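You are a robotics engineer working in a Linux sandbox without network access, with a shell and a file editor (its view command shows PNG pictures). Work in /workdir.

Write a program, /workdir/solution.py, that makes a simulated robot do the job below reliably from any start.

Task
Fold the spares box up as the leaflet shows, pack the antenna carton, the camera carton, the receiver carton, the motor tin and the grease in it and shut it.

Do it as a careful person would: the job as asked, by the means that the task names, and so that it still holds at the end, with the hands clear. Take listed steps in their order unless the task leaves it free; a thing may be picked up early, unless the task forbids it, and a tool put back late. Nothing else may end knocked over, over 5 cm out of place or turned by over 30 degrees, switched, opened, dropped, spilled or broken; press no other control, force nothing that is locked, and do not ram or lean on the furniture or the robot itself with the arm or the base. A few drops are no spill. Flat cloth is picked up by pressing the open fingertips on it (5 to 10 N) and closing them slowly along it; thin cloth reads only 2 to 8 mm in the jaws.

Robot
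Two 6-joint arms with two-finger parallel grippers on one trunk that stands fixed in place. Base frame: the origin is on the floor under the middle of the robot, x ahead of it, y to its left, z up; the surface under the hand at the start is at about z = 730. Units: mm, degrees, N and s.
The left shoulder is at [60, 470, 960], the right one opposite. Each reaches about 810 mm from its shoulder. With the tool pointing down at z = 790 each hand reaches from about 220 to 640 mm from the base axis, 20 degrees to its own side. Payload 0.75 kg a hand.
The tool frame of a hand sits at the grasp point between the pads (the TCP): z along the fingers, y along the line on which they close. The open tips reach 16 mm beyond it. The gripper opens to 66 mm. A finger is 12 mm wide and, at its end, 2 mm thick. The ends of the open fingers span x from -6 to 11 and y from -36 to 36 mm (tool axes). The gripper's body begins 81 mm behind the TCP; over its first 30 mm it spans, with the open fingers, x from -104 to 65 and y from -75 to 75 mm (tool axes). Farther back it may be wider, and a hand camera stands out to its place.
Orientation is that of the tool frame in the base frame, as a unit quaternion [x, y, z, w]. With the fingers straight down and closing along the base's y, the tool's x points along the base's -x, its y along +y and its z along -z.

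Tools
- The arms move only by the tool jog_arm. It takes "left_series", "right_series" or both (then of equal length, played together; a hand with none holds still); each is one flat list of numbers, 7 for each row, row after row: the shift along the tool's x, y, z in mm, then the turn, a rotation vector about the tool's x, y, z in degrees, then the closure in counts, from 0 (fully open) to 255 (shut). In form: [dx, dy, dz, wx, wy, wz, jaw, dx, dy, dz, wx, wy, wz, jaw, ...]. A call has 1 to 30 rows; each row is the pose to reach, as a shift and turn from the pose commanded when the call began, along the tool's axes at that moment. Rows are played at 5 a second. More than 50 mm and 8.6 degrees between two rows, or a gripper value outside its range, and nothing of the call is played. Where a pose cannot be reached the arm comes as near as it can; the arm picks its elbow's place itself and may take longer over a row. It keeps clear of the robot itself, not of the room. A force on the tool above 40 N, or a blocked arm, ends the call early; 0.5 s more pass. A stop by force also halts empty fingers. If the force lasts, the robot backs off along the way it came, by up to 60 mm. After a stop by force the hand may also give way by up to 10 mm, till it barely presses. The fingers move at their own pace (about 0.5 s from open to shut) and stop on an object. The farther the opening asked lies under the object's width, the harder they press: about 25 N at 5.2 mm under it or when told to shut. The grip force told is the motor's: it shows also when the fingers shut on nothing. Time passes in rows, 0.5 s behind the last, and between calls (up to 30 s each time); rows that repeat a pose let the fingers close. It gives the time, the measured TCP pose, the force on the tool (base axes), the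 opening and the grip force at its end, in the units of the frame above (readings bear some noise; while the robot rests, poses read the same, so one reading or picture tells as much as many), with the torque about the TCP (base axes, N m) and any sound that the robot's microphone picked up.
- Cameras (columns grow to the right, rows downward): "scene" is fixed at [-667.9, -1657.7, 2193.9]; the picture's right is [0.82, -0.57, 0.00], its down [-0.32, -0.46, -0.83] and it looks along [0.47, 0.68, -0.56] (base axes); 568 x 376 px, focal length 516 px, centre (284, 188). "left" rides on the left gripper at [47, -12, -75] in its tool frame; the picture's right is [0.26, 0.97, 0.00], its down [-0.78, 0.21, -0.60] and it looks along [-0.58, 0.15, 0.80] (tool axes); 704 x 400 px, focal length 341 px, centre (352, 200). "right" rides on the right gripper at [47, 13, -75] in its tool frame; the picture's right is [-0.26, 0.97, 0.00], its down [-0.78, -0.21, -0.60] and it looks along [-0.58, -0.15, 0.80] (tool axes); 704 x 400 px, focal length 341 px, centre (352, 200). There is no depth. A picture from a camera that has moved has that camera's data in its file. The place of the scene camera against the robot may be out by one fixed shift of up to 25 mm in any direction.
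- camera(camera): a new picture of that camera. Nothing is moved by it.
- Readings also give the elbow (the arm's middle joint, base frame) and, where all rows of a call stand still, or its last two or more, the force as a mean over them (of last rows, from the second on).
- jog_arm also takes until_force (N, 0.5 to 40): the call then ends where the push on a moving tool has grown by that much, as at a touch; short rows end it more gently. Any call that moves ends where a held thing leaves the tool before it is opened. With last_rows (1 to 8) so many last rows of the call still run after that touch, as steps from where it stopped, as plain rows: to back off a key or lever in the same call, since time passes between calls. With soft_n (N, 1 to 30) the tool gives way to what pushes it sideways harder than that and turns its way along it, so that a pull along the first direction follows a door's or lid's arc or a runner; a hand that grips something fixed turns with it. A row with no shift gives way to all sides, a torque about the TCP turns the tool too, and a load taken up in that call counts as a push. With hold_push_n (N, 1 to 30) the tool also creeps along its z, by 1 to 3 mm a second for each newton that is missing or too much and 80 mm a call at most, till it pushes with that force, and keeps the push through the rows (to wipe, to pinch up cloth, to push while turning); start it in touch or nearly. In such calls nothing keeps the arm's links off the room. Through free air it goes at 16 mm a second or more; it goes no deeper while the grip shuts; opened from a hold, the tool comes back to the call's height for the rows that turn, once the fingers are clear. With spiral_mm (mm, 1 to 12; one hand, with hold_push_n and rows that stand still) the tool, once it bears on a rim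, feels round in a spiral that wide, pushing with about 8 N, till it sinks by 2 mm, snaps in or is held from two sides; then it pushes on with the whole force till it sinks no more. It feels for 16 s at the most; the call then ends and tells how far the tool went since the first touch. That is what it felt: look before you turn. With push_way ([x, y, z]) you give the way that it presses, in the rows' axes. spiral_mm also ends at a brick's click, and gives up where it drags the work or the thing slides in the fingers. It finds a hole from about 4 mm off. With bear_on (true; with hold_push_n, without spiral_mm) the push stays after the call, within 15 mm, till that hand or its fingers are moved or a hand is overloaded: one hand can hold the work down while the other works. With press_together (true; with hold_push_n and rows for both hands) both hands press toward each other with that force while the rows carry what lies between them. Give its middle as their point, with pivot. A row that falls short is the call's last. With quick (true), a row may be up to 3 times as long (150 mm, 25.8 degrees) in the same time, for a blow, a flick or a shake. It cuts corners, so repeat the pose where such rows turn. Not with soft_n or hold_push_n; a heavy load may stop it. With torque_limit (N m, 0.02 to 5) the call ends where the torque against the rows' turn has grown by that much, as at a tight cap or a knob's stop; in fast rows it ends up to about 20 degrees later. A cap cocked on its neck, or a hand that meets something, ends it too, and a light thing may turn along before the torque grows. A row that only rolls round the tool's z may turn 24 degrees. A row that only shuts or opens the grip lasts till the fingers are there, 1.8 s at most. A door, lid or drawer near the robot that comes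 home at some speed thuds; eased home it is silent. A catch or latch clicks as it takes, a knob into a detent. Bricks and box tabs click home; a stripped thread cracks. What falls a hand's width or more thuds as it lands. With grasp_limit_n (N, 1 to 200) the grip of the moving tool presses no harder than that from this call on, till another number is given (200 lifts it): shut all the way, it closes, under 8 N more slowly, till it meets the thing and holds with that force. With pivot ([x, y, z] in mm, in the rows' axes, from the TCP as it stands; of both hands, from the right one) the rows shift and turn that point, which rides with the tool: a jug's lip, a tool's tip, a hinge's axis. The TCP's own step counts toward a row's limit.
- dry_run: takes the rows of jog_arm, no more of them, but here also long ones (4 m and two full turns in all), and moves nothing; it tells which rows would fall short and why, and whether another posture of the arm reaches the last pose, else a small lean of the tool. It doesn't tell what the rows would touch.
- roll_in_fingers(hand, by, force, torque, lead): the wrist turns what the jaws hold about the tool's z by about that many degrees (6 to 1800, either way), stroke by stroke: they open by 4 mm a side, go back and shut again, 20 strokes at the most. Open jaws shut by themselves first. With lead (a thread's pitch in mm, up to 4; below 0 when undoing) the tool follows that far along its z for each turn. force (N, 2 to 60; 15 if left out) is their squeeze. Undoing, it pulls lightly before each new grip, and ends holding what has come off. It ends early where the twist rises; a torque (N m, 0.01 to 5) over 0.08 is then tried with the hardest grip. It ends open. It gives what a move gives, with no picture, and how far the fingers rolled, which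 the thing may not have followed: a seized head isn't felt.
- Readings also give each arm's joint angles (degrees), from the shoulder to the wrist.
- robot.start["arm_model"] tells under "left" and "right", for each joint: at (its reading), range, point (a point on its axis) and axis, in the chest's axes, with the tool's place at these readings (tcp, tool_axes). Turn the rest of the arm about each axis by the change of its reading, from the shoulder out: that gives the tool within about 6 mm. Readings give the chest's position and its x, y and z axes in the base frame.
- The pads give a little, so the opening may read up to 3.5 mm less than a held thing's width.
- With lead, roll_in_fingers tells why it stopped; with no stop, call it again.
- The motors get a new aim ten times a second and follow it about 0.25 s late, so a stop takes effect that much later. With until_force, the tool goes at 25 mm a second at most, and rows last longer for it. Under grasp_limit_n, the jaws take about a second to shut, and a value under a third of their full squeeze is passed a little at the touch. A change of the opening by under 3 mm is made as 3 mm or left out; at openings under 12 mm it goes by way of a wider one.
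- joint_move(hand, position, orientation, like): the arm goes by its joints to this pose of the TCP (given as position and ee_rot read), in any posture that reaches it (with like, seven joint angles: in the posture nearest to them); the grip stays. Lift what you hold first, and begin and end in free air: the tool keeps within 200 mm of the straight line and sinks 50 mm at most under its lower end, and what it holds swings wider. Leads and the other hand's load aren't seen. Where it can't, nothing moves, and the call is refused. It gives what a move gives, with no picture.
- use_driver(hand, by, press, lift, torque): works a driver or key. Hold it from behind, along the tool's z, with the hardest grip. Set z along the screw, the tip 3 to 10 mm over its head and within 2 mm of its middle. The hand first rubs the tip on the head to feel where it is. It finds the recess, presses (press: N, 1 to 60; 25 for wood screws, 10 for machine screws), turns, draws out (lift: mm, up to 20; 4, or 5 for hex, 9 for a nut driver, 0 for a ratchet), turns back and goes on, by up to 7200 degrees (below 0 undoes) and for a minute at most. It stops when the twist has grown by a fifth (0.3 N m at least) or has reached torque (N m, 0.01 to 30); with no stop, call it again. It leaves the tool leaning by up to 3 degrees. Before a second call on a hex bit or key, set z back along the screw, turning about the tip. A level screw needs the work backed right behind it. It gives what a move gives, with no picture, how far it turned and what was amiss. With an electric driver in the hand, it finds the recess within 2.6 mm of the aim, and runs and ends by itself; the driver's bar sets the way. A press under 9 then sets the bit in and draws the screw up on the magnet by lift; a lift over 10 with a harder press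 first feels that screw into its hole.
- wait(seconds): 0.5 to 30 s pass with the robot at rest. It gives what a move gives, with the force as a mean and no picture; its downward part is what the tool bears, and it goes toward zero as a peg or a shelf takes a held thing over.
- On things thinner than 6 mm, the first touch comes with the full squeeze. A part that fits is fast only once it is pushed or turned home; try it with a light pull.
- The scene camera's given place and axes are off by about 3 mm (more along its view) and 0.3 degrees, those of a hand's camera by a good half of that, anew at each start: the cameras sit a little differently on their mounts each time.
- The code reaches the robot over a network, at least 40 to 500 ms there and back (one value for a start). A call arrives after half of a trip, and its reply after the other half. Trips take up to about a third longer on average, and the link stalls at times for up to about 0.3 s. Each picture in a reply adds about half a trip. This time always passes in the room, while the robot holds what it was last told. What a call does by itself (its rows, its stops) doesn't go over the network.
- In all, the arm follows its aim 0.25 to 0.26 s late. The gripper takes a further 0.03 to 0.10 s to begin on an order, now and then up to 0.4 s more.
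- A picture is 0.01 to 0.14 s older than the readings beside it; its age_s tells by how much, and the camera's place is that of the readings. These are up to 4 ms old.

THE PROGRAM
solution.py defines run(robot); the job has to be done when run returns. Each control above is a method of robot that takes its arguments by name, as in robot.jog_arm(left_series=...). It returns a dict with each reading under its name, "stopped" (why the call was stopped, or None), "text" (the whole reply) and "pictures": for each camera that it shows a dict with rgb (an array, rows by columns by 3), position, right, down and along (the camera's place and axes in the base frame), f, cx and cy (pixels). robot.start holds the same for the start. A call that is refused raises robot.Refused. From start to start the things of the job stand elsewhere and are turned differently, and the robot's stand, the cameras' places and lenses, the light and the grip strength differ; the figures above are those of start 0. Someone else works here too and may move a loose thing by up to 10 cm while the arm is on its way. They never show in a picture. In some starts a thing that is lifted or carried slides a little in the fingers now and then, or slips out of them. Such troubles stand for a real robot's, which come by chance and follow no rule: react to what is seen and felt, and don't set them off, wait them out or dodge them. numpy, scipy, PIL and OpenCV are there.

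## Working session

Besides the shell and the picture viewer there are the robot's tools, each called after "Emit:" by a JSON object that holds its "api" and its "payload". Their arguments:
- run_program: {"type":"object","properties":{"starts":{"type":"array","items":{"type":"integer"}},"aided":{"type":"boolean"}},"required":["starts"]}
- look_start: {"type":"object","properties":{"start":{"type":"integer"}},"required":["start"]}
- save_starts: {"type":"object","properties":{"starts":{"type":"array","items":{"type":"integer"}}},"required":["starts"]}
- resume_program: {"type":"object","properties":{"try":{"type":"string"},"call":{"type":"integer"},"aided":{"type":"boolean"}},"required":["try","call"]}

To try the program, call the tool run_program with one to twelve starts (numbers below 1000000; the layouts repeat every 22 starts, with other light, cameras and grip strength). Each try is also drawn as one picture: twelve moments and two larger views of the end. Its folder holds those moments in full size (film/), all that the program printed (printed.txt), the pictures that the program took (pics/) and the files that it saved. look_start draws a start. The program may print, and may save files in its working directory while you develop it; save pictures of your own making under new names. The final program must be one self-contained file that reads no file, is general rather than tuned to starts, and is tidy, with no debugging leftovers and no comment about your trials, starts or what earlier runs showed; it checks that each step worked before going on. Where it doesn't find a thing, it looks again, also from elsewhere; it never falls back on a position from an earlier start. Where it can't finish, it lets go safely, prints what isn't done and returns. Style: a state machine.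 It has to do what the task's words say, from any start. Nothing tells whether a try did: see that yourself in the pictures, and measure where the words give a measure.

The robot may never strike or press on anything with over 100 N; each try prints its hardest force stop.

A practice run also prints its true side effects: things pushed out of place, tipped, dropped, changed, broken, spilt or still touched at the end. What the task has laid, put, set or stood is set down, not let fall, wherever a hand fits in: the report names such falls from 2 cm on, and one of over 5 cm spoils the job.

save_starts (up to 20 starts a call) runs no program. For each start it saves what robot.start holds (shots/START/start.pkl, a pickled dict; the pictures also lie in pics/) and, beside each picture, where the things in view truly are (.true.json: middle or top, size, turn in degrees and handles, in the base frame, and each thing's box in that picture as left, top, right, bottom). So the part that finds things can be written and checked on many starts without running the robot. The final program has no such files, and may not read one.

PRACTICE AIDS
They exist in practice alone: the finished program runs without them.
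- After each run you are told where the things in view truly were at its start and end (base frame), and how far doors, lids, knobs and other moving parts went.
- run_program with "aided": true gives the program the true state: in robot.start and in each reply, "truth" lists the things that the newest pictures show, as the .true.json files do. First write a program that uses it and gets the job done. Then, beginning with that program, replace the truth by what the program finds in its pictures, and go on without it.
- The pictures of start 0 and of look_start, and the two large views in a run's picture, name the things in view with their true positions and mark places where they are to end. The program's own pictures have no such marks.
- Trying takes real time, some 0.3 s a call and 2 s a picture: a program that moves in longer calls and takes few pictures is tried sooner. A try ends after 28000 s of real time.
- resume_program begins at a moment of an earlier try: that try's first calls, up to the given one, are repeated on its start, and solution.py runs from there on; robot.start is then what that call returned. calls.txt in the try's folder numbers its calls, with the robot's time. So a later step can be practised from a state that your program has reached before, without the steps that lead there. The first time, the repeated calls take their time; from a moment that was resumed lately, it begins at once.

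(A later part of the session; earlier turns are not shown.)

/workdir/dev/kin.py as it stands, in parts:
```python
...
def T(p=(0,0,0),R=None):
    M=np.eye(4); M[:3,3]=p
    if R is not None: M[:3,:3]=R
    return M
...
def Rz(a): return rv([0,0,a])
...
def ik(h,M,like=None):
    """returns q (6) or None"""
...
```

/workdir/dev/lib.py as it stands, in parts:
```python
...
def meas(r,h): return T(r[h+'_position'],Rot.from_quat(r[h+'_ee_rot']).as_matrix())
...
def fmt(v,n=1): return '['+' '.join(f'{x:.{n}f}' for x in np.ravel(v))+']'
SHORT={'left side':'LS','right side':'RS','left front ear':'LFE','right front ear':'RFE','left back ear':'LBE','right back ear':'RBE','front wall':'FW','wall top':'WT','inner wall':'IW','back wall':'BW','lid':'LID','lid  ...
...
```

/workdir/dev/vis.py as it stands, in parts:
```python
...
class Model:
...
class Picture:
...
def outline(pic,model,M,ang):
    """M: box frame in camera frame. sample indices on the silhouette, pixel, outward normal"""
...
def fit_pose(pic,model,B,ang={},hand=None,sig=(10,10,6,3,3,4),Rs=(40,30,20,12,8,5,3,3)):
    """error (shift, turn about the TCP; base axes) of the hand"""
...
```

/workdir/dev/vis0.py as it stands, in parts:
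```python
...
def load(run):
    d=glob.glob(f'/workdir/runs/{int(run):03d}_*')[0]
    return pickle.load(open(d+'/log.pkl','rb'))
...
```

Emit:
{"api": "run_program", "payload": {"starts": [0,3,8,11,17,19], "aided": true}}

```text
start 0: the program ran to its end; ended at 83 s after 83 calls; force stops 0; side effects: none; picture: runs/053_start0/film.png
truly, at the start (base frame, mm): spares box middle [375.0, 87.0, 731.0], turned -68.0 degrees; antenna carton middle [629.0, -168.0, 740.0], turned -55.0 degrees; spares box inside top [377.0, 87.0, 733.0], turned -68.0 degrees; camera carton middle [567.0, 302.0, 740.0], turned 47.0 degrees; receiver carton middle [573.0, 422.0, 739.0], turned 50.0 degrees; motor tin middle [317.0, -136.0, 741.0], turned 135.0 degrees; grease middle [564.0, -16.0, 740.0], turned 156.0 degrees; spares box left back ear middle [413.0, 219.0, 731.0], turned to 0.0 degrees (shut 90.0, open 0.0); spares box left side middle [335.0, 188.0, 731.0], turned to 0.0 degrees (shut 90.0, open 0.0); spares box left lid wing middle [494.0, 239.0, 731.0], turned to 0.0 degrees (shut 90.0, open 0.0); spares box left front ear middle [255.0, 156.0, 731.0], turned to -0.0 degrees (shut 90.0, open 0.0); spares box back wall middle [454.0, 118.0, 731.0], turned to -0.0 degrees (shut 90.0, open 0.0); spares box lid middle [527.0, 147.0, 731.0], turned to -0.0 degrees (shut 90.0, open 0.0); spares box front wall middle [297.0, 56.0, 731.0], turned to -0.0 degrees (shut 90.0, open 0.0); spares box lid flap middle [597.0, 174.0, 731.0], turned to 0.0 degrees (shut 90.0, open 0.0); spares box wall top middle [273.0, 46.0, 731.0], turned to -0.0 degrees (shut 90.0, open 0.0)
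truly, at the end (base frame, mm): spares box middle [375.0, 87.0, 731.0], turned -68.0 degrees; antenna carton middle [629.0, -168.0, 740.0], turned -55.0 degrees; spares box inside top [377.0, 87.0, 733.0], turned -68.0 degrees; camera carton middle [567.0, 302.0, 740.0], turned 47.0 degrees; receiver carton middle [573.0, 422.0, 739.0], turned 50.0 degrees; motor tin middle [317.0, -136.0, 741.0], turned 135.0 degrees; grease middle [564.0, -16.0, 740.0], turned 156.0 degrees; spares box right side middle [415.0, -15.0, 731.0], turned to 0.0 degrees (shut 90.0, open 0.0); spares box right back ear middle [493.0, 16.0, 731.0], turned to 0.0 degrees (shut 90.0, open 0.0); spares box front wall middle [297.0, 56.0, 731.0], turned to -0.0 degrees (shut 90.0, open 0.0); spares box wall top middle [273.0, 46.0, 731.0], turned to -0.0 degrees (shut 90.0, open 0.0); spares box inner wall middle [249.0, 37.0, 731.0], turned to -0.0 degrees (shut 90.0, open 0.0); spares box back wall middle [454.0, 118.0, 731.0], turned to -0.0 degrees (shut 90.0, open 0.0); spares box right lid wing middle [566.0, 56.0, 731.0], turned to 0.0 degrees (shut 90.0, open 0.0); spares box lid middle [527.0, 147.0, 731.0], turned to -0.0 degrees (shut 90.0, open 0.0); spares box left front ear middle [255.0, 156.0, 731.0], turned to -0.0 degrees (shut 90.0, open 0.0)
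truly, parts that move: spares box left back ear turns from 90 (shut) to 0 (open) degrees: 0 at the start, 0 to 0 on the way, 0 at the end; spares box left side turns from 90 (shut) to 0 (open) degrees: 0 at the start, 0 to 0 on the way, 0 at the end; spares box left lid wing turns from 90 (shut) to 0 (open) degrees: 0 at the start, 0 to 0 on the way, 0 at the end; spares box left front ear turns from 90 (shut) to 0 (open) degrees: -0 at the start, -0 to -0 on the way, -0 at the end; spares box back wall turns from 90 (shut) to 0 (open) degrees: -0 at the start, -0 to -0 on the way, -0 at the end; spares box lid turns from 90 (shut) to 0 (open) degrees: -0 at the start, -0 to -0 on the way, -0 at the end; spares box front wall turns from 90 (shut) to 0 (open) degrees: -0 at the start, -0 to -0 on the way, -0 at the end; spares box lid flap turns from 90 (shut) to 0 (open) degrees: 0 at the start, 0 to 0 on the way, 0 at the end

start 3: the program ran to its end; ended at 92 s after 83 calls; force stops 0; side effects: none; picture: runs/053_start3/film.png
truly, at the start (base frame, mm): spares box middle [361.0, 155.0, 731.0], turned -76.0 degrees; antenna carton middle [514.0, -11.0, 740.0], turned 19.0 degrees; spares box inside top [362.0, 155.0, 733.0], turned -76.0 degrees; camera carton middle [337.0, 360.0, 740.0], turned -125.0 degrees; receiver carton middle [411.0, 456.0, 739.0], turned -151.0 degrees; motor tin middle [381.0, -151.0, 741.0], turned -135.0 degrees; grease middle [493.0, -242.0, 740.0], turned 21.0 degrees; spares box left back ear middle [415.0, 281.0, 731.0], turned to 0.0 degrees (shut 90.0, open 0.0); spares box left lid wing middle [497.0, 291.0, 731.0], turned to 0.0 degrees (shut 90.0, open 0.0); spares box left side middle [334.0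, 261.0, 731.0], turned to 0.0 degrees (shut 90.0, open 0.0); spares box right front ear middle [303.0, 28.0, 731.0], turned to -0.0 degrees (shut 90.0, open 0.0); spares box right side middle [388.0, 49.0, 731.0], turned to 0.0 degrees (shut 90.0, open 0.0); spares box back wall middle [442.0, 176.0, 731.0], turned to -0.0 degrees (shut 90.0, open 0.0); spares box left front ear middle [250.0, 239.0, 731.0], turned to -0.0 degrees (shut 90.0, open 0.0); spares box lid middle [519.0, 195.0, 731.0], turned to -0.0 degrees (shut 90.0, open 0.0); spares box inner wall middle [229.0, 122.0, 731.0], turned to 0.0 degrees (shut 90.0, open 0.0)
truly, at the end (base frame, mm): spares box middle [361.0, 155.0, 731.0], turned -76.0 degrees; antenna carton middle [514.0, -11.0, 740.0], turned 19.0 degrees; spares box inside top [362.0, 155.0, 733.0], turned -76.0 degrees; camera carton middle [337.0, 360.0, 740.0], turned -125.0 degrees; receiver carton middle [411.0, 456.0, 739.0], turned -151.0 degrees; motor tin middle [381.0, -151.0, 741.0], turned -135.0 degrees; grease middle [493.0, -242.0, 740.0], turned 21.0 degrees; spares box right front ear middle [303.0, 28.0, 731.0], turned to -0.0 degrees (shut 90.0, open 0.0); spares box right side middle [388.0, 49.0, 731.0], turned to 0.0 degrees (shut 90.0, open 0.0); spares box front wall middle [279.0, 134.0, 731.0], turned to -0.0 degrees (shut 90.0, open 0.0); spares box wall top middle [254.0, 128.0, 731.0], turned to -0.0 degrees (shut 90.0, open 0.0); spares box inner wall middle [229.0, 122.0, 731.0], turned to 0.0 degrees (shut 90.0, open 0.0); spares box right back ear middle [469.0, 70.0, 731.0], turned to 0.0 degrees (shut 90.0, open 0.0); spares box back wall middle [442.0, 176.0, 731.0], turned to -0.0 degrees (shut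 90.0, open 0.0); spares box right lid wing middle [546.0, 100.0, 731.0], turned to 0.0 degrees (shut 90.0, open 0.0); spares box left front ear middle [250.0, 239.0, 731.0], turned to -0.0 degrees (shut 90.0, open 0.0)
truly, parts that move: spares box left back ear turns from 90 (shut) to 0 (open) degrees: 0 at the start, 0 to 0 on the way, 0 at the end; spares box left lid wing turns from 90 (shut) to 0 (open) degrees: 0 at the start, 0 to 0 on the way, 0 at the end; spares box left side turns from 90 (shut) to 0 (open) degrees: 0 at the start, 0 to 0 on the way, 0 at the end; spares box right front ear turns from 90 (shut) to 0 (open) degrees: -0 at the start, -0 to -0 on the way, -0 at the end; spares box right side turns from 90 (shut) to 0 (open) degrees: 0 at the start, 0 to 0 on the way, 0 at the end; spares box back wall turns from 90 (shut) to 0 (open) degrees: -0 at the start, -0 to -0 on the way, -0 at the end; spares box left front ear turns from 90 (shut) to 0 (open) degrees: -0 at the start, -0 to -0 on the way, -0 at the end; spares box lid turns from 90 (shut) to 0 (open) degrees: -0 at the start, -0 to -0 on the way, -0 at the end

start 8: the program ran to its end; ended at 104 s after 83 calls; force stops 0; side effects: none; picture: runs/053_start8/film.png
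truly, at the start (base frame, mm): spares box middle [304.0, 112.0, 731.0], turned -109.0 degrees; antenna carton middle [350.0, -247.0, 740.0], turned 80.0 degrees; spares box inside top [306.0, 112.0, 733.0], turned -109.0 degrees; camera carton middle [339.0, 300.0, 740.0], turned -122.0 degrees; receiver carton middle [470.0, 269.0, 739.0], turned -137.0 degrees; motor tin middle [405.0, -130.0, 741.0], turned -40.0 degrees; grease middle [418.0, -203.0, 740.0], turned -121.0 degrees; spares box right back ear middle [347.0, -18.0, 731.0], turned to 0.0 degrees (shut 90.0, open 0.0); spares box right lid wing middle [428.0, -36.0, 731.0], turned to 0.0 degrees (shut 90.0, open 0.0); spares box right side middle [268.0, 9.0, 731.0], turned to 0.0 degrees (shut 90.0, open 0.0); spares box left side middle [340.0, 215.0, 731.0], turned to 0.0 degrees (shut 90.0, open 0.0); spares box left back ear middle [419.0, 187.0, 731.0], turned to 0.0 degrees (shut 90.0, open 0.0); spares box left front ear middle [259.0, 244.0, 731.0], turned to -0.0 degrees (shut 90.0, open 0.0); spares box back wall middle [383.0, 84.0, 731.0], turned to -0.0 degrees (shut 90.0, open 0.0); spares box front wall middle [225.0, 140.0, 731.0], turned to -0.0 degrees (shut 90.0, open 0.0); spares box left lid wing middle [493.0, 150.0, 731.0], turned to 0.0 degrees (shut 90.0, open 0.0)
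truly, at the end (base frame, mm): spares box middle [304.0, 112.0, 731.0], turned -109.0 degrees; spares box inside top [306.0, 112.0, 733.0], turned -109.0 degrees; camera carton middle [339.0, 300.0, 740.0], turned -122.0 degrees; receiver carton middle [470.0, 269.0, 739.0], turned -137.0 degrees; motor tin middle [405.0, -130.0, 741.0], turned -40.0 degrees; spares box right back ear middle [347.0, -18.0, 731.0], turned to 0.0 degrees (shut 90.0, open 0.0); spares box back wall middle [383.0, 84.0, 731.0], turned to -0.0 degrees (shut 90.0, open 0.0); spares box right lid wing middle [428.0, -36.0, 731.0], turned to 0.0 degrees (shut 90.0, open 0.0); spares box lid middle [458.0, 58.0, 731.0], turned to -0.0 degrees (shut 90.0, open 0.0); spares box right side middle [268.0, 9.0, 731.0], turned to 0.0 degrees (shut 90.0, open 0.0); spares box lid flap middle [528.0, 33.0, 731.0], turned to 0.0 degrees (shut 90.0, open 0.0); spares box left back ear middle [419.0, 187.0, 731.0], turned to 0.0 degrees (shut 90.0, open 0.0); spares box left lid wing middle [493.0, 150.0, 731.0], turned to 0.0 degrees (shut 90.0, open 0.0); spares box right front ear middle [186.0, 38.0, 731.0], turned to -0.0 degrees (shut 90.0, open 0.0); spares box front wall middle [225.0, 140.0, 731.0], turned to -0.0 degrees (shut 90.0, open 0.0); spares box left side middle [340.0, 215.0, 731.0], turned to 0.0 degrees (shut 90.0, open 0.0)
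truly, parts that move: spares box right back ear turns from 90 (shut) to 0 (open) degrees: 0 at the start, 0 to 0 on the way, 0 at the end; spares box right lid wing turns from 90 (shut) to 0 (open) degrees: 0 at the start, 0 to 0 on the way, 0 at the end; spares box right side turns from 90 (shut) to 0 (open) degrees: 0 at the start, 0 to 0 on the way, 0 at the end; spares box left side turns from 90 (shut) to 0 (open) degrees: 0 at the start, 0 to 0 on the way, 0 at the end; spares box left back ear turns from 90 (shut) to 0 (open) degrees: 0 at the start, 0 to 0 on the way, 0 at the end; spares box left front ear turns from 90 (shut) to 0 (open) degrees: -0 at the start, -0 to -0 on the way, -0 at the end; spares box back wall turns from 90 (shut) to 0 (open) degrees: -0 at the start, -0 to -0 on the way, -0 at the end; spares box front wall turns from 90 (shut) to 0 (open) degrees: -0 at the start, -0 to -0 on the way, -0 at the end

start 11: the program ran to its end; ended at 82 s after 83 calls; force stops 0; side effects: none; picture: runs/053_start11/film.png
truly, at the start (base frame, mm): spares box middle [328.0, 70.0, 731.0], turned -118.0 degrees; antenna carton middle [584.0, -138.0, 740.0], turned -13.0 degrees; spares box inside top [330.0, 69.0, 733.0], turned -118.0 degrees; camera carton middle [509.0, 265.0, 740.0], turned -26.0 degrees; receiver carton middle [387.0, 317.0, 739.0], turned -142.0 degrees; motor tin middle [308.0, -131.0, 741.0], turned 73.0 degrees; grease middle [401.0, -167.0, 740.0], turned 56.0 degrees; spares box right back ear middle [351.0, -65.0, 731.0], turned to 0.0 degrees (shut 90.0, open 0.0); spares box right side middle [277.0, -26.0, 731.0], turned to 0.0 degrees (shut 90.0, open 0.0); spares box right lid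 wing middle [428.0, -95.0, 731.0], turned to 0.0 degrees (shut 90.0, open 0.0); spares box back wall middle [402.0, 30.0, 731.0], turned to -0.0 degrees (shut 90.0, open 0.0); spares box lid middle [472.0, -7.0, 731.0], turned to -0.0 degrees (shut 90.0, open 0.0); spares box left side middle [379.0, 166.0, 731.0], turned to 0.0 degrees (shut 90.0, open 0.0); spares box left front ear middle [303.0, 207.0, 731.0], turned to -0.0 degrees (shut 90.0, open 0.0); spares box lid flap middle [538.0, -42.0, 731.0], turned to 0.0 degrees (shut 90.0, open 0.0); spares box front wall middle [254.0, 110.0, 731.0], turned to -0.0 degrees (shut 90.0, open 0.0)
truly, at the end (base frame, mm): spares box middle [328.0, 70.0, 731.0], turned -118.0 degrees; antenna carton middle [584.0, -138.0, 740.0], turned -13.0 degrees; spares box inside top [330.0, 69.0, 733.0], turned -118.0 degrees; camera carton middle [509.0, 265.0, 740.0], turned -26.0 degrees; receiver carton middle [387.0, 317.0, 739.0], turned -142.0 degrees; motor tin middle [308.0, -131.0, 741.0], turned 73.0 degrees; grease middle [401.0, -167.0, 740.0], turned 56.0 degrees; spares box right lid wing middle [428.0, -95.0, 731.0], turned to 0.0 degrees (shut 90.0, open 0.0); spares box right back ear middle [351.0, -65.0, 731.0], turned to 0.0 degrees (shut 90.0, open 0.0); spares box lid middle [472.0, -7.0, 731.0], turned to -0.0 degrees (shut 90.0, open 0.0); spares box back wall middle [402.0, 30.0, 731.0], turned to -0.0 degrees (shut 90.0, open 0.0); spares box right side middle [277.0, -26.0, 731.0], turned to 0.0 degrees (shut 90.0, open 0.0); spares box lid flap middle [538.0, -42.0, 731.0], turned to 0.0 degrees (shut 90.0, open 0.0); spares box left lid wing middle [521.0, 79.0, 731.0], turned to 0.0 degrees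 (shut 90.0, open 0.0); spares box right front ear middle [200.0, 15.0, 731.0], turned to -0.0 degrees (shut 90.0, open 0.0); spares box left back ear middle [453.0, 127.0, 731.0], turned to 0.0 degrees (shut 90.0, open 0.0)
truly, parts that move: spares box right back ear turns from 90 (shut) to 0 (open) degrees: 0 at the start, 0 to 0 on the way, 0 at the end; spares box right side turns from 90 (shut) to 0 (open) degrees: 0 at the start, 0 to 0 on the way, 0 at the end; spares box right lid wing turns from 90 (shut) to 0 (open) degrees: 0 at the start, 0 to 0 on the way, 0 at the end; spares box back wall turns from 90 (shut) to 0 (open) degrees: -0 at the start, -0 to -0 on the way, -0 at the end; spares box lid turns from 90 (shut) to 0 (open) degrees: -0 at the start, -0 to -0 on the way, -0 at the end; spares box left side turns from 90 (shut) to 0 (open) degrees: 0 at the start, 0 to 0 on the way, 0 at the end; spares box left front ear turns from 90 (shut) to 0 (open) degrees: -0 at the start, -0 to -0 on the way, -0 at the end; spares box lid flap turns from 90 (shut) to 0 (open) degrees: 0 at the start, 0 to 0 on the way, 0 at the end

start 17: the program ran to its end; ended at 89 s after 83 calls; force stops 0; side effects: none; picture: runs/053_start17/film.png
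truly, at the start (base frame, mm): spares box middle [323.0, 7.0, 731.0], turned -64.0 degrees; antenna carton middle [512.0, -113.0, 740.0], turned -71.0 degrees; spares box inside top [325.0, 8.0, 733.0], turned -64.0 degrees; camera carton middle [566.0, 207.0, 740.0], turned 159.0 degrees; receiver carton middle [354.0, 393.0, 739.0], turned -93.0 degrees; motor tin middle [466.0, -237.0, 741.0], turned -106.0 degrees; grease middle [598.0, -232.0, 740.0], turned 60.0 degrees; spares box right side middle [371.0, -91.0, 731.0], turned to 0.0 degrees (shut 90.0, open 0.0); spares box left back ear middle [352.0, 141.0, 731.0], turned to 0.0 degrees (shut 90.0, open 0.0); spares box left lid wing middle [430.0, 168.0, 731.0], turned to 0.0 degrees (shut 90.0, open 0.0); spares box right front ear middle [292.0, -129.0, 731.0], turned to -0.0 degrees (shut 90.0, open 0.0); spares box right back ear middle [446.0, -55.0, 731.0], turned to 0.0 degrees (shut 90.0, open 0.0); spares box left side middle [276.0, 105.0, 731.0], turned to 0.0 degrees (shut 90.0, open 0.0); spares box back wall middle [399.0, 44.0, 731.0], turned to -0.0 degrees (shut 90.0, open 0.0); spares box lid middle [471.0, 78.0, 731.0], turned to -0.0 degrees (shut 90.0, open 0.0); spares box front wall middle [247.0, -29.0, 731.0], turned to -0.0 degrees (shut 90.0, open 0.0)
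truly, at the end (base frame, mm): spares box middle [323.0, 7.0, 731.0], turned -64.0 degrees; antenna carton middle [512.0, -113.0, 740.0], turned -71.0 degrees; spares box inside top [325.0, 8.0, 733.0], turned -64.0 degrees; camera carton middle [566.0, 207.0, 740.0], turned 159.0 degrees; receiver carton middle [354.0, 393.0, 739.0], turned -93.0 degrees; motor tin middle [466.0, -237.0, 741.0], turned -106.0 degrees; grease middle [598.0, -232.0, 740.0], turned 60.0 degrees; spares box back wall middle [399.0, 44.0, 731.0], turned to -0.0 degrees (shut 90.0, open 0.0); spares box left side middle [276.0, 105.0, 731.0], turned to 0.0 degrees (shut 90.0, open 0.0); spares box left back ear middle [352.0, 141.0, 731.0], turned to 0.0 degrees (shut 90.0, open 0.0); spares box front wall middle [247.0, -29.0, 731.0], turned to -0.0 degrees (shut 90.0, open 0.0); spares box right side middle [371.0, -91.0, 731.0], turned to 0.0 degrees (shut 90.0, open 0.0); spares box lid middle [471.0, 78.0, 731.0], turned to -0.0 degrees (shut 90.0, open 0.0); spares box right back ear middle [446.0, -55.0, 731.0], turned to 0.0 degrees (shut 90.0, open 0.0); spares box wall top middle [224.0, -41.0, 731.0], turned to -0.0 degrees (shut 90.0, open 0.0); spares box left front ear middle [198.0, 68.0, 731.0], turned to -0.0 degrees (shut 90.0, open 0.0)
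truly, parts that move: spares box right side turns from 90 (shut) to 0 (open) degrees: 0 at the start, 0 to 0 on the way, 0 at the end; spares box left back ear turns from 90 (shut) to 0 (open) degrees: 0 at the start, 0 to 0 on the way, 0 at the end; spares box left lid wing turns from 90 (shut) to 0 (open) degrees: 0 at the start, 0 to 0 on the way, 0 at the end; spares box right front ear turns from 90 (shut) to 0 (open) degrees: -0 at the start, -0 to -0 on the way, -0 at the end; spares box right back ear turns from 90 (shut) to 0 (open) degrees: 0 at the start, 0 to 0 on the way, 0 at the end; spares box left side turns from 90 (shut) to 0 (open) degrees: 0 at the start, 0 to 0 on the way, 0 at the end; spares box back wall turns from 90 (shut) to 0 (open) degrees: -0 at the start, -0 to -0 on the way, -0 at the end; spares box lid turns from 90 (shut) to 0 (open) degrees: -0 at the start, -0 to -0 on the way, -0 at the end

start 19: the program ran to its end; ended at 107 s after 83 calls; force stops 0; side effects: none; picture: runs/053_start19/film.png
truly, at the start (base frame, mm): spares box middle [326.0, 54.0, 731.0], turned -91.0 degrees; antenna carton middle [598.0, -90.0, 740.0], turned -66.0 degrees; spares box inside top [328.0, 54.0, 733.0], turned -91.0 degrees; camera carton middle [560.0, 242.0, 740.0], turned 8.0 degrees; receiver carton middle [599.0, 350.0, 739.0], turned -111.0 degrees; motor tin middle [402.0, -124.0, 741.0], turned 3.0 degrees; grease middle [403.0, -221.0, 740.0], turned 28.0 degrees; spares box right side middle [323.0, -55.0, 731.0], turned to 0.0 degrees (shut 90.0, open 0.0); spares box right back ear middle [407.0, -57.0, 731.0], turned to 0.0 degrees (shut 90.0, open 0.0); spares box right front ear middle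 [237.0, -53.0, 731.0], turned to -0.0 degrees (shut 90.0, open 0.0); spares box left side middle [329.0, 163.0, 731.0], turned to 0.0 degrees (shut 90.0, open 0.0); spares box left front ear middle [242.0, 165.0, 731.0], turned to -0.0 degrees (shut 90.0, open 0.0); spares box left back ear middle [412.0, 161.0, 731.0], turned to 0.0 degrees (shut 90.0, open 0.0); spares box right lid wing middle [490.0, -48.0, 731.0], turned to 0.0 degrees (shut 90.0, open 0.0); spares box front wall middle [242.0, 56.0, 731.0], turned to -0.0 degrees (shut 90.0, open 0.0); spares box back wall middle [410.0, 52.0, 731.0], turned to -0.0 degrees (shut 90.0, open 0.0)
truly, at the end (base frame, mm): spares box middle [326.0, 54.0, 731.0], turned -91.0 degrees; antenna carton middle [598.0, -90.0, 740.0], turned -66.0 degrees; camera carton middle [560.0, 242.0, 740.0], turned 8.0 degrees; receiver carton middle [599.0, 350.0, 739.0], turned -111.0 degrees; motor tin middle [402.0, -124.0, 741.0], turned 3.0 degrees; grease middle [403.0, -221.0, 740.0], turned 28.0 degrees; spares box right back ear middle [407.0, -57.0, 731.0], turned to 0.0 degrees (shut 90.0, open 0.0); spares box right lid wing middle [490.0, -48.0, 731.0], turned to 0.0 degrees (shut 90.0, open 0.0); spares box back wall middle [410.0, 52.0, 731.0], turned to -0.0 degrees (shut 90.0, open 0.0); spares box lid middle [489.0, 50.0, 731.0], turned to -0.0 degrees (shut 90.0, open 0.0); spares box right side middle [323.0, -55.0, 731.0], turned to 0.0 degrees (shut 90.0, open 0.0); spares box lid flap middle [564.0, 49.0, 731.0], turned to 0.0 degrees (shut 90.0, open 0.0); spares box left lid wing middle [494.0, 149.0, 731.0], turned to 0.0 degrees (shut 90.0, open 0.0); spares box left back ear middle [412.0, 161.0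, 731.0], turned to 0.0 degrees (shut 90.0, open 0.0); spares box left side middle [329.0, 163.0, 731.0], turned to 0.0 degrees (shut 90.0, open 0.0); spares box front wall middle [242.0, 56.0, 731.0], turned to -0.0 degrees (shut 90.0, open 0.0)
truly, parts that move: spares box right side turns from 90 (shut) to 0 (open) degrees: 0 at the start, 0 to 0 on the way, 0 at the end; spares box right back ear turns from 90 (shut) to 0 (open) degrees: 0 at the start, 0 to 0 on the way, 0 at the end; spares box right front ear turns from 90 (shut) to 0 (open) degrees: -0 at the start, -0 to -0 on the way, -0 at the end; spares box left side turns from 90 (shut) to 0 (open) degrees: 0 at the start, 0 to 0 on the way, 0 at the end; spares box left front ear turns from 90 (shut) to 0 (open) degrees: -0 at the start, -0 to -0 on the way, -0 at the end; spares box left back ear turns from 90 (shut) to 0 (open) degrees: 0 at the start, 0 to 0 on the way, 0 at the end; spares box right lid wing turns from 90 (shut) to 0 (open) degrees: 0 at the start, 0 to 0 on the way, 0 at the end; spares box front wall turns from 90 (shut) to 0 (open) degrees: -0 at the start, -0 to -0 on the way, -0 at the end
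```

```bash
cd /workdir/dev
cat > data.py <<'E'
import pickle,glob,cv2,numpy as np
from vis import *
from lib import meas,fmt,SHORT
def log(name): return pickle.load(open(f'/workdir/runs/{name}/log.pkl','rb'))
def pics(L):
    for e in L:
        for c,p in e['pics'].items():
            if c=='scene': continue
            p=dict(p); p['rgb']=cv2.imread(p['file'])[...,::-1].copy()
            P=Picture(p,meas(e['last'],c),e['last'][c+'_finger_gap']); P.name=c; P.e=e; P.n=e['n']; P.raw=p
            q0=np.array(e['last'][c+'_joint angles'])[[0,1,3,4,5,6]]; P.q=ik(c,P.hand,q0)
            yield P
def flatbox(things):
    U={'spares box':0,'spares box lid':163.6,'spares box lid flap':238.5,'spares box inner wall':-135.5,'spares box back wall':84.5,'spares box front wall':-84,'spares box wall top':-110.2}
    u=np.array([U[n] for n in U if n in things]); p=np.array([things[n]['centre'][:2] for n in U if n in things])
    d=((u-u.mean())[:,None]*(p-p.mean(0))).sum(0); d/=np.linalg.norm(d)
    return T([*(p.mean(0)-u.mean()*d),730],Rz(np.degrees(np.arctan2(d[1],d[0]))))
def draw(P,model,M,ang={},fit=None):
    im=P.rgb.copy(); idx,x,n,_=outline(P,model,M,ang)
    for a in x: cv2.circle(im,tuple(np.round(a).astype(int)),1,(255,0,0),-1)
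    if fit:
        for a,r in zip(fit['tgt'],fit['r']): im[int(round(a[1]))%400,int(round(a[0]))%704]=(0,255,0) if abs(r)<1.5 else (0,0,255)
    return im[::-1,::-1].copy()
def montage(ims,cols=2,sc=1,name='v.png'):
    ims=[cv2.resize(i,None,fx=sc,fy=sc,interpolation=cv2.INTER_AREA) for i in ims]
    while len(ims)%cols: ims.append(np.zeros_like(ims[0]))
    cv2.imwrite('/workdir/dev/'+name,np.vstack([np.hstack(ims[i:i+cols]) for i in range(0,len(ims),cols)])[...,::-1])
E
cat > /tmp/f.py <<'E'
import sys; sys.path.insert(0,'/workdir/dev')
from data import *
import time
model=Model(); out=[]; ims=[]
for s in (0,3,8,11,17,19):
    L=log(f'053_start{s}'); B=flatbox(L[-1]['things'])
    for P in sorted(pics(L),key=lambda P:P.name):
        t=time.time(); f=fit_pose(P,model,B)
        if f is None: print(s,P.n,P.name,'none'); continue
        if s in (0,3): print(s,P.n,P.name[0],fmt(P.q,0),'d',fmt(f['d']),'sd',fmt(np.sqrt(np.diag(f['cov']))),f['good'],f['n'],f"{f['rms']:.2f} {time.time()-t:.2f}s")
        out.append(dict(s=s,n=P.n,h=P.name,q=P.q,H=P.hand,mount=P.mount,B=B,**f))
        if s==0 and P.n in (2,5,12,24): ims.append(draw(P,model,f['M'],{},f))
pickle.dump(out,open('/tmp/fits.pkl','wb')); montage(ims)
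print(np.median([o['good']/o['n'] for o in out]),np.median([o['rms'] for o in out]),sum(o['good']/o['n']<0.6 for o in out),len(out))
E
python3 /tmp/f.py
```

```text
0 0 l [31 2 94 0 85 31] d [-4.5 -8.7 -2.9 1.7 -2.0 -0.2] sd [2.3 3.1 3.8 0.5 0.6 0.3] 74 144 0.57 0.03sTraceback (most recent call last):
  File "/tmp/f.py", line 11, in <module>
    out.append(dict(s=s,n=P.n,h=P.name,q=P.q,H=P.hand,mount=P.mount,B=B,**f))
               ~~~~^^^^^^^^^^^^^^^^^^^^^^^^^^^^^^^^^^^^^^^^^^^^^^^^^^^^^^^^^
TypeError: dict() got multiple values for keyword argument 'n'
```

```bash
cd /workdir/dev; sed -i 's/s=s,n=P.n/s=s,call=P.n/' /tmp/f.py; python3 /tmp/f.py
```

```text
0 0 l [31 2 94 0 85 31] d [-4.5 -8.7 -2.9 1.7 -2.0 -0.2] sd [2.3 3.1 3.8 0.5 0.6 0.3] 74 144 0.57 0.03s
0 2 l [36 9 83 13 104 22] d [2.6 -6.9 -0.5 1.7 -0.8 -0.8] sd [1.4 1.5 0.9 0.3 0.2 0.1] 250 379 0.80 0.03s
0 5 l [38 4 86 4 94 24] d [-4.9 -9.8 -5.2 2.1 -2.2 -1.0] sd [2.5 3.0 3.3 0.5 0.5 0.2] 118 236 0.72 0.03s
0 8 l [41 -1 89 -5 84 27] d [-0.7 -9.8 -4.2 1.5 -1.7 -0.0] sd [1.6 3.6 2.6 0.5 0.3 0.2] 122 176 0.62 0.03s
0 13 l [42 45 63 13 63 37] d [2.0 -2.6 4.4 1.9 0.7 -0.6] sd [2.2 2.0 3.1 0.7 1.2 0.6] 52 102 0.80 0.02s
0 17 l [39 5 131 55 33 -6] d [2.7 -0.1 -0.2 1.3 -0.7 -1.3] sd [0.9 0.4 1.0 0.2 0.2 0.1] 153 189 0.56 0.03s
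0 21 l [20 31 93 51 52 -12] d [1.5 -9.5 -0.2 3.5 0.0 -0.7] sd [1.3 1.1 1.3 0.4 0.5 0.1] 66 156 0.71 0.02s
0 25 l [52 53 44 0 83 52] d [2.5 -3.4 -11.6 1.8 -2.5 -0.4] sd [0.6 0.6 0.9 0.2 0.2 0.1] 83 155 0.52 0.02s
0 29 l [47 17 104 11 50 -98] d [0.6 -2.2 -2.1 0.4 -0.7 -1.6] sd [2.8 1.3 1.0 0.4 0.5 0.5] 93 134 0.48 0.02s
0 33 l [23 24 101 46 50 24] d [-3.1 -0.9 -5.4 1.1 -2.2 -1.3] sd [1.0 1.1 1.3 0.3 0.4 0.1] 78 181 0.89 0.02s
0 37 l [53 32 83 12 53 130] d [-1.0 -0.3 -3.8 0.7 -1.1 -1.5] sd [0.6 0.5 0.3 0.1 0.1 0.1] 111 174 0.65 0.02s
0 41 l [39 21 105 10 49 75] d [4.1 3.4 -4.6 -0.2 -0.5 -1.6] sd [0.6 0.9 0.9 0.4 0.3 0.1] 115 157 0.71 0.02s
0 45 l [60 43 70 2 65 150] d [1.3 0.8 0.9 -0.4 -1.3 -0.9] sd [2.5 0.8 3.4 0.8 0.2 0.5] 77 115 0.57 0.02s
0 0 right none
0 3 r [46 24 63 15 108 34] d [-3.1 0.8 -1.3 1.3 -0.4 -2.0] sd [0.8 1.5 1.6 0.3 0.1 0.1] 278 328 0.68 0.03s
0 6 r [48 20 66 4 99 34] d [1.2 3.9 1.8 1.2 0.4 -1.6] sd [1.9 2.2 2.9 0.5 0.3 0.1] 180 188 0.41 0.02s
0 9 r [52 15 70 -7 90 36] d [-1.1 3.4 -1.8 1.9 0.2 -1.8] sd [6.9 2.5 3.9 0.5 1.0 0.4] 64 86 0.42 0.02s
0 50 r [59 34 97 47 25 20] d [2.2 -3.4 2.5 1.1 0.6 -2.4] sd [0.3 0.8 0.5 0.2 0.1 0.2] 102 164 0.46 0.02s
0 54 r [48 38 73 21 53 38] d [0.9 -0.3 -7.2 2.5 -0.8 -2.0] sd [0.8 0.7 1.2 0.2 0.2 0.1] 82 176 0.61 0.02s
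0 58 r [41 16 120 57 32 -6] d [6.7 -0.2 -3.0 0.7 0.3 -2.6] sd [1.5 0.4 1.5 0.2 0.2 0.2] 72 126 0.48 0.02s
0 62 r [51 39 77 35 40 29] d [1.7 -0.3 -4.8 1.8 -0.4 -2.5] sd [0.9 1.0 2.1 0.4 0.3 0.1] 51 158 0.60 0.02s
0 66 r [57 27 100 2 50 -2] d [-3.2 1.8 2.8 1.3 0.4 -2.5] sd [0.3 0.3 0.9 0.1 0.1 0.1] 142 189 0.73 0.02s
0 70 r [46 32 106 70 29 2] d [4.6 0.3 -1.3 0.1 0.5 -3.0] sd [0.8 0.3 1.1 0.1 0.3 0.1] 67 210 0.63 0.02s
0 74 r [34 33 90 31 46 -11] d [1.8 3.0 -3.5 1.7 -0.4 -2.6] sd [1.6 0.8 1.6 0.2 0.3 0.2] 64 101 0.50 0.02s
0 78 r [52 21 118 61 23 -41] d [1.3 -1.5 -0.1 0.5 0.2 -3.2] sd [0.3 0.3 0.7 0.1 0.1 0.1] 181 235 0.61 0.02s
0 82 r [42 31 101 53 34 -72] d [1.8 -2.7 2.9 0.5 0.6 -2.9] sd [1.6 0.3 1.3 0.2 0.2 0.2] 108 149 0.32 0.02s
3 0 l [19 1 92 0 88 19] d [11.2 -4.8 2.6 0.5 0.6 -3.4] sd [5.0 2.7 3.2 0.5 1.0 0.2] 91 154 0.61 0.02s
3 2 l [36 9 84 13 104 22] d [5.7 -0.5 -0.7 -1.7 -0.6 -3.4] sd [1.4 1.8 0.7 0.3 0.2 0.1] 246 381 0.61 0.03s
3 5 l [39 4 86 4 94 24] d [8.1 5.0 -0.5 -1.8 -0.4 -3.9] sd [1.5 2.4 1.1 0.4 0.2 0.1] 187 278 0.63 0.03s
3 8 l [42 -1 89 -6 84 27] d [-5.8 -12.0 -4.1 1.1 -2.7 -2.9] sd [1.8 3.5 1.6 0.5 0.3 0.2] 167 208 0.70 0.03s
3 13 l [43 17 120 24 33 23] d [0.4 -3.6 1.5 0.1 -2.4 -3.6] sd [0.5 0.8 0.7 0.3 0.2 0.1] 63 108 0.63 0.02s
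3 17 l [42 17 130 57 24 -10] d [-0.4 -0.4 0.4 -0.1 -2.7 -3.3] sd [0.6 1.5 2.0 0.8 0.2 0.2] 53 104 0.50 0.02s
3 21 l [45 11 116 7 48 40] d [-0.0 -0.5 -3.4 -0.7 -2.6 -4.6] sd [0.7 0.9 1.2 0.2 0.2 0.1] 123 156 0.61 0.03s
3 25 l [22 26 102 44 47 -6] d [-2.2 -7.3 -1.7 2.6 -3.7 -2.3] sd [0.8 1.6 1.4 0.4 0.5 0.2] 53 142 0.77 0.02s
3 29 l [36 8 128 40 35 31] d [-3.4 0.6 -1.1 -0.4 -3.6 -3.7] sd [0.4 0.4 0.4 0.1 0.1 0.1] 109 208 0.87 0.02s
3 33 l [47 43 67 8 63 -154] d [-4.0 -5.5 0.8 -0.9 -1.3 -3.8] sd [1.1 0.6 1.4 0.2 0.4 0.1] 107 168 0.44 0.02s
3 37 l [40 7 130 54 31 -22] d [-1.1 -1.2 1.8 0.2 -3.2 -2.7] sd [1.2 1.4 1.8 0.5 0.3 0.2] 101 138 0.65 0.02s
3 41 l [42 32 81 1 66 -84] d [-5.6 -3.1 3.3 -1.3 -2.3 -3.3] sd [2.4 1.1 1.3 0.4 0.6 0.3] 74 115 0.78 0.02s
3 45 l [43 13 120 13 40 66] d [-3.9 -1.7 0.3 -0.8 -2.7 -4.4] sd [0.4 0.4 0.4 0.1 0.1 0.1] 100 151 0.66 0.02s
3 0 r [61 23 61 0 97 61] d [-3.1 -0.1 -0.0 -1.0 1.4 0.4] sd [8.6 8.4 6.0 1.5 1.5 0.6] 35 46 0.25 0.02s
3 3 r [46 23 64 16 108 34] d [-0.7 -6.7 2.7 1.4 2.0 1.1] sd [1.4 1.3 1.7 0.2 0.2 0.1] 207 245 0.50 0.03s
3 6 r [48 19 66 5 99 34] d [-2.5 1.5 -0.1 -0.1 1.7 0.9] sd [6.8 7.5 5.3 1.3 1.0 0.3] 33 43 0.35 0.02s
3 9 r [51 14 70 -6 90 36] d [-3.9 -1.2 -0.7 -0.2 1.6 0.3] sd [8.8 2.3 4.9 0.5 1.2 0.4] 34 45 0.40 0.02s
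3 50 r [62 31 89 24 36 45] d [6.1 -4.5 3.6 0.5 2.2 0.5] sd [0.9 0.6 1.0 0.2 0.1 0.1] 123 232 0.66 0.02s
3 54 r [40 25 99 40 40 12] d [6.6 2.4 -0.5 1.7 1.6 0.7] sd [1.8 0.6 1.5 0.2 0.3 0.2] 73 97 0.38 0.02s
3 58 r [43 26 108 60 31 -6] d [8.1 2.7 3.1 2.1 1.7 0.3] sd [1.5 0.6 1.2 0.1 0.2 0.2] 90 127 0.47 0.02s
3 62 r [46 19 117 55 29 -0] d [6.8 0.6 6.1 1.7 2.1 0.4] sd [1.5 0.7 1.5 0.1 0.2 0.2] 83 123 0.32 0.02s
3 66 r [49 47 66 12 57 -166] d [0.5 -6.7 4.2 0.5 2.9 0.1] sd [2.4 0.7 1.4 0.3 0.4 0.2] 72 87 0.42 0.02s
3 70 r [43 35 93 43 36 -72] d [-0.8 -1.3 6.7 1.6 1.9 -0.1] sd [1.6 0.4 0.8 0.1 0.1 0.2] 140 156 0.35 0.02s
3 74 r [52 40 89 57 29 103] d [5.3 -2.9 4.7 1.0 2.9 0.5] sd [1.3 0.9 0.5 0.5 0.4 0.1] 60 109 0.46 0.02s
3 78 r [50 29 103 44 29 -95] d [-0.1 -1.7 5.9 1.5 2.1 -0.0] sd [0.4 0.3 0.5 0.1 0.1 0.1] 177 193 0.45 0.02s
3 82 r [56 33 87 20 42 -39] d [0.6 -2.8 5.0 0.6 2.6 0.0] sd [0.7 0.2 0.6 0.1 0.1 0.1] 137 161 0.41 0.02s
8 41 left none
11 25 left none
19 54 right none
0.6512296532200991 0.6126379299570033 60 152
```

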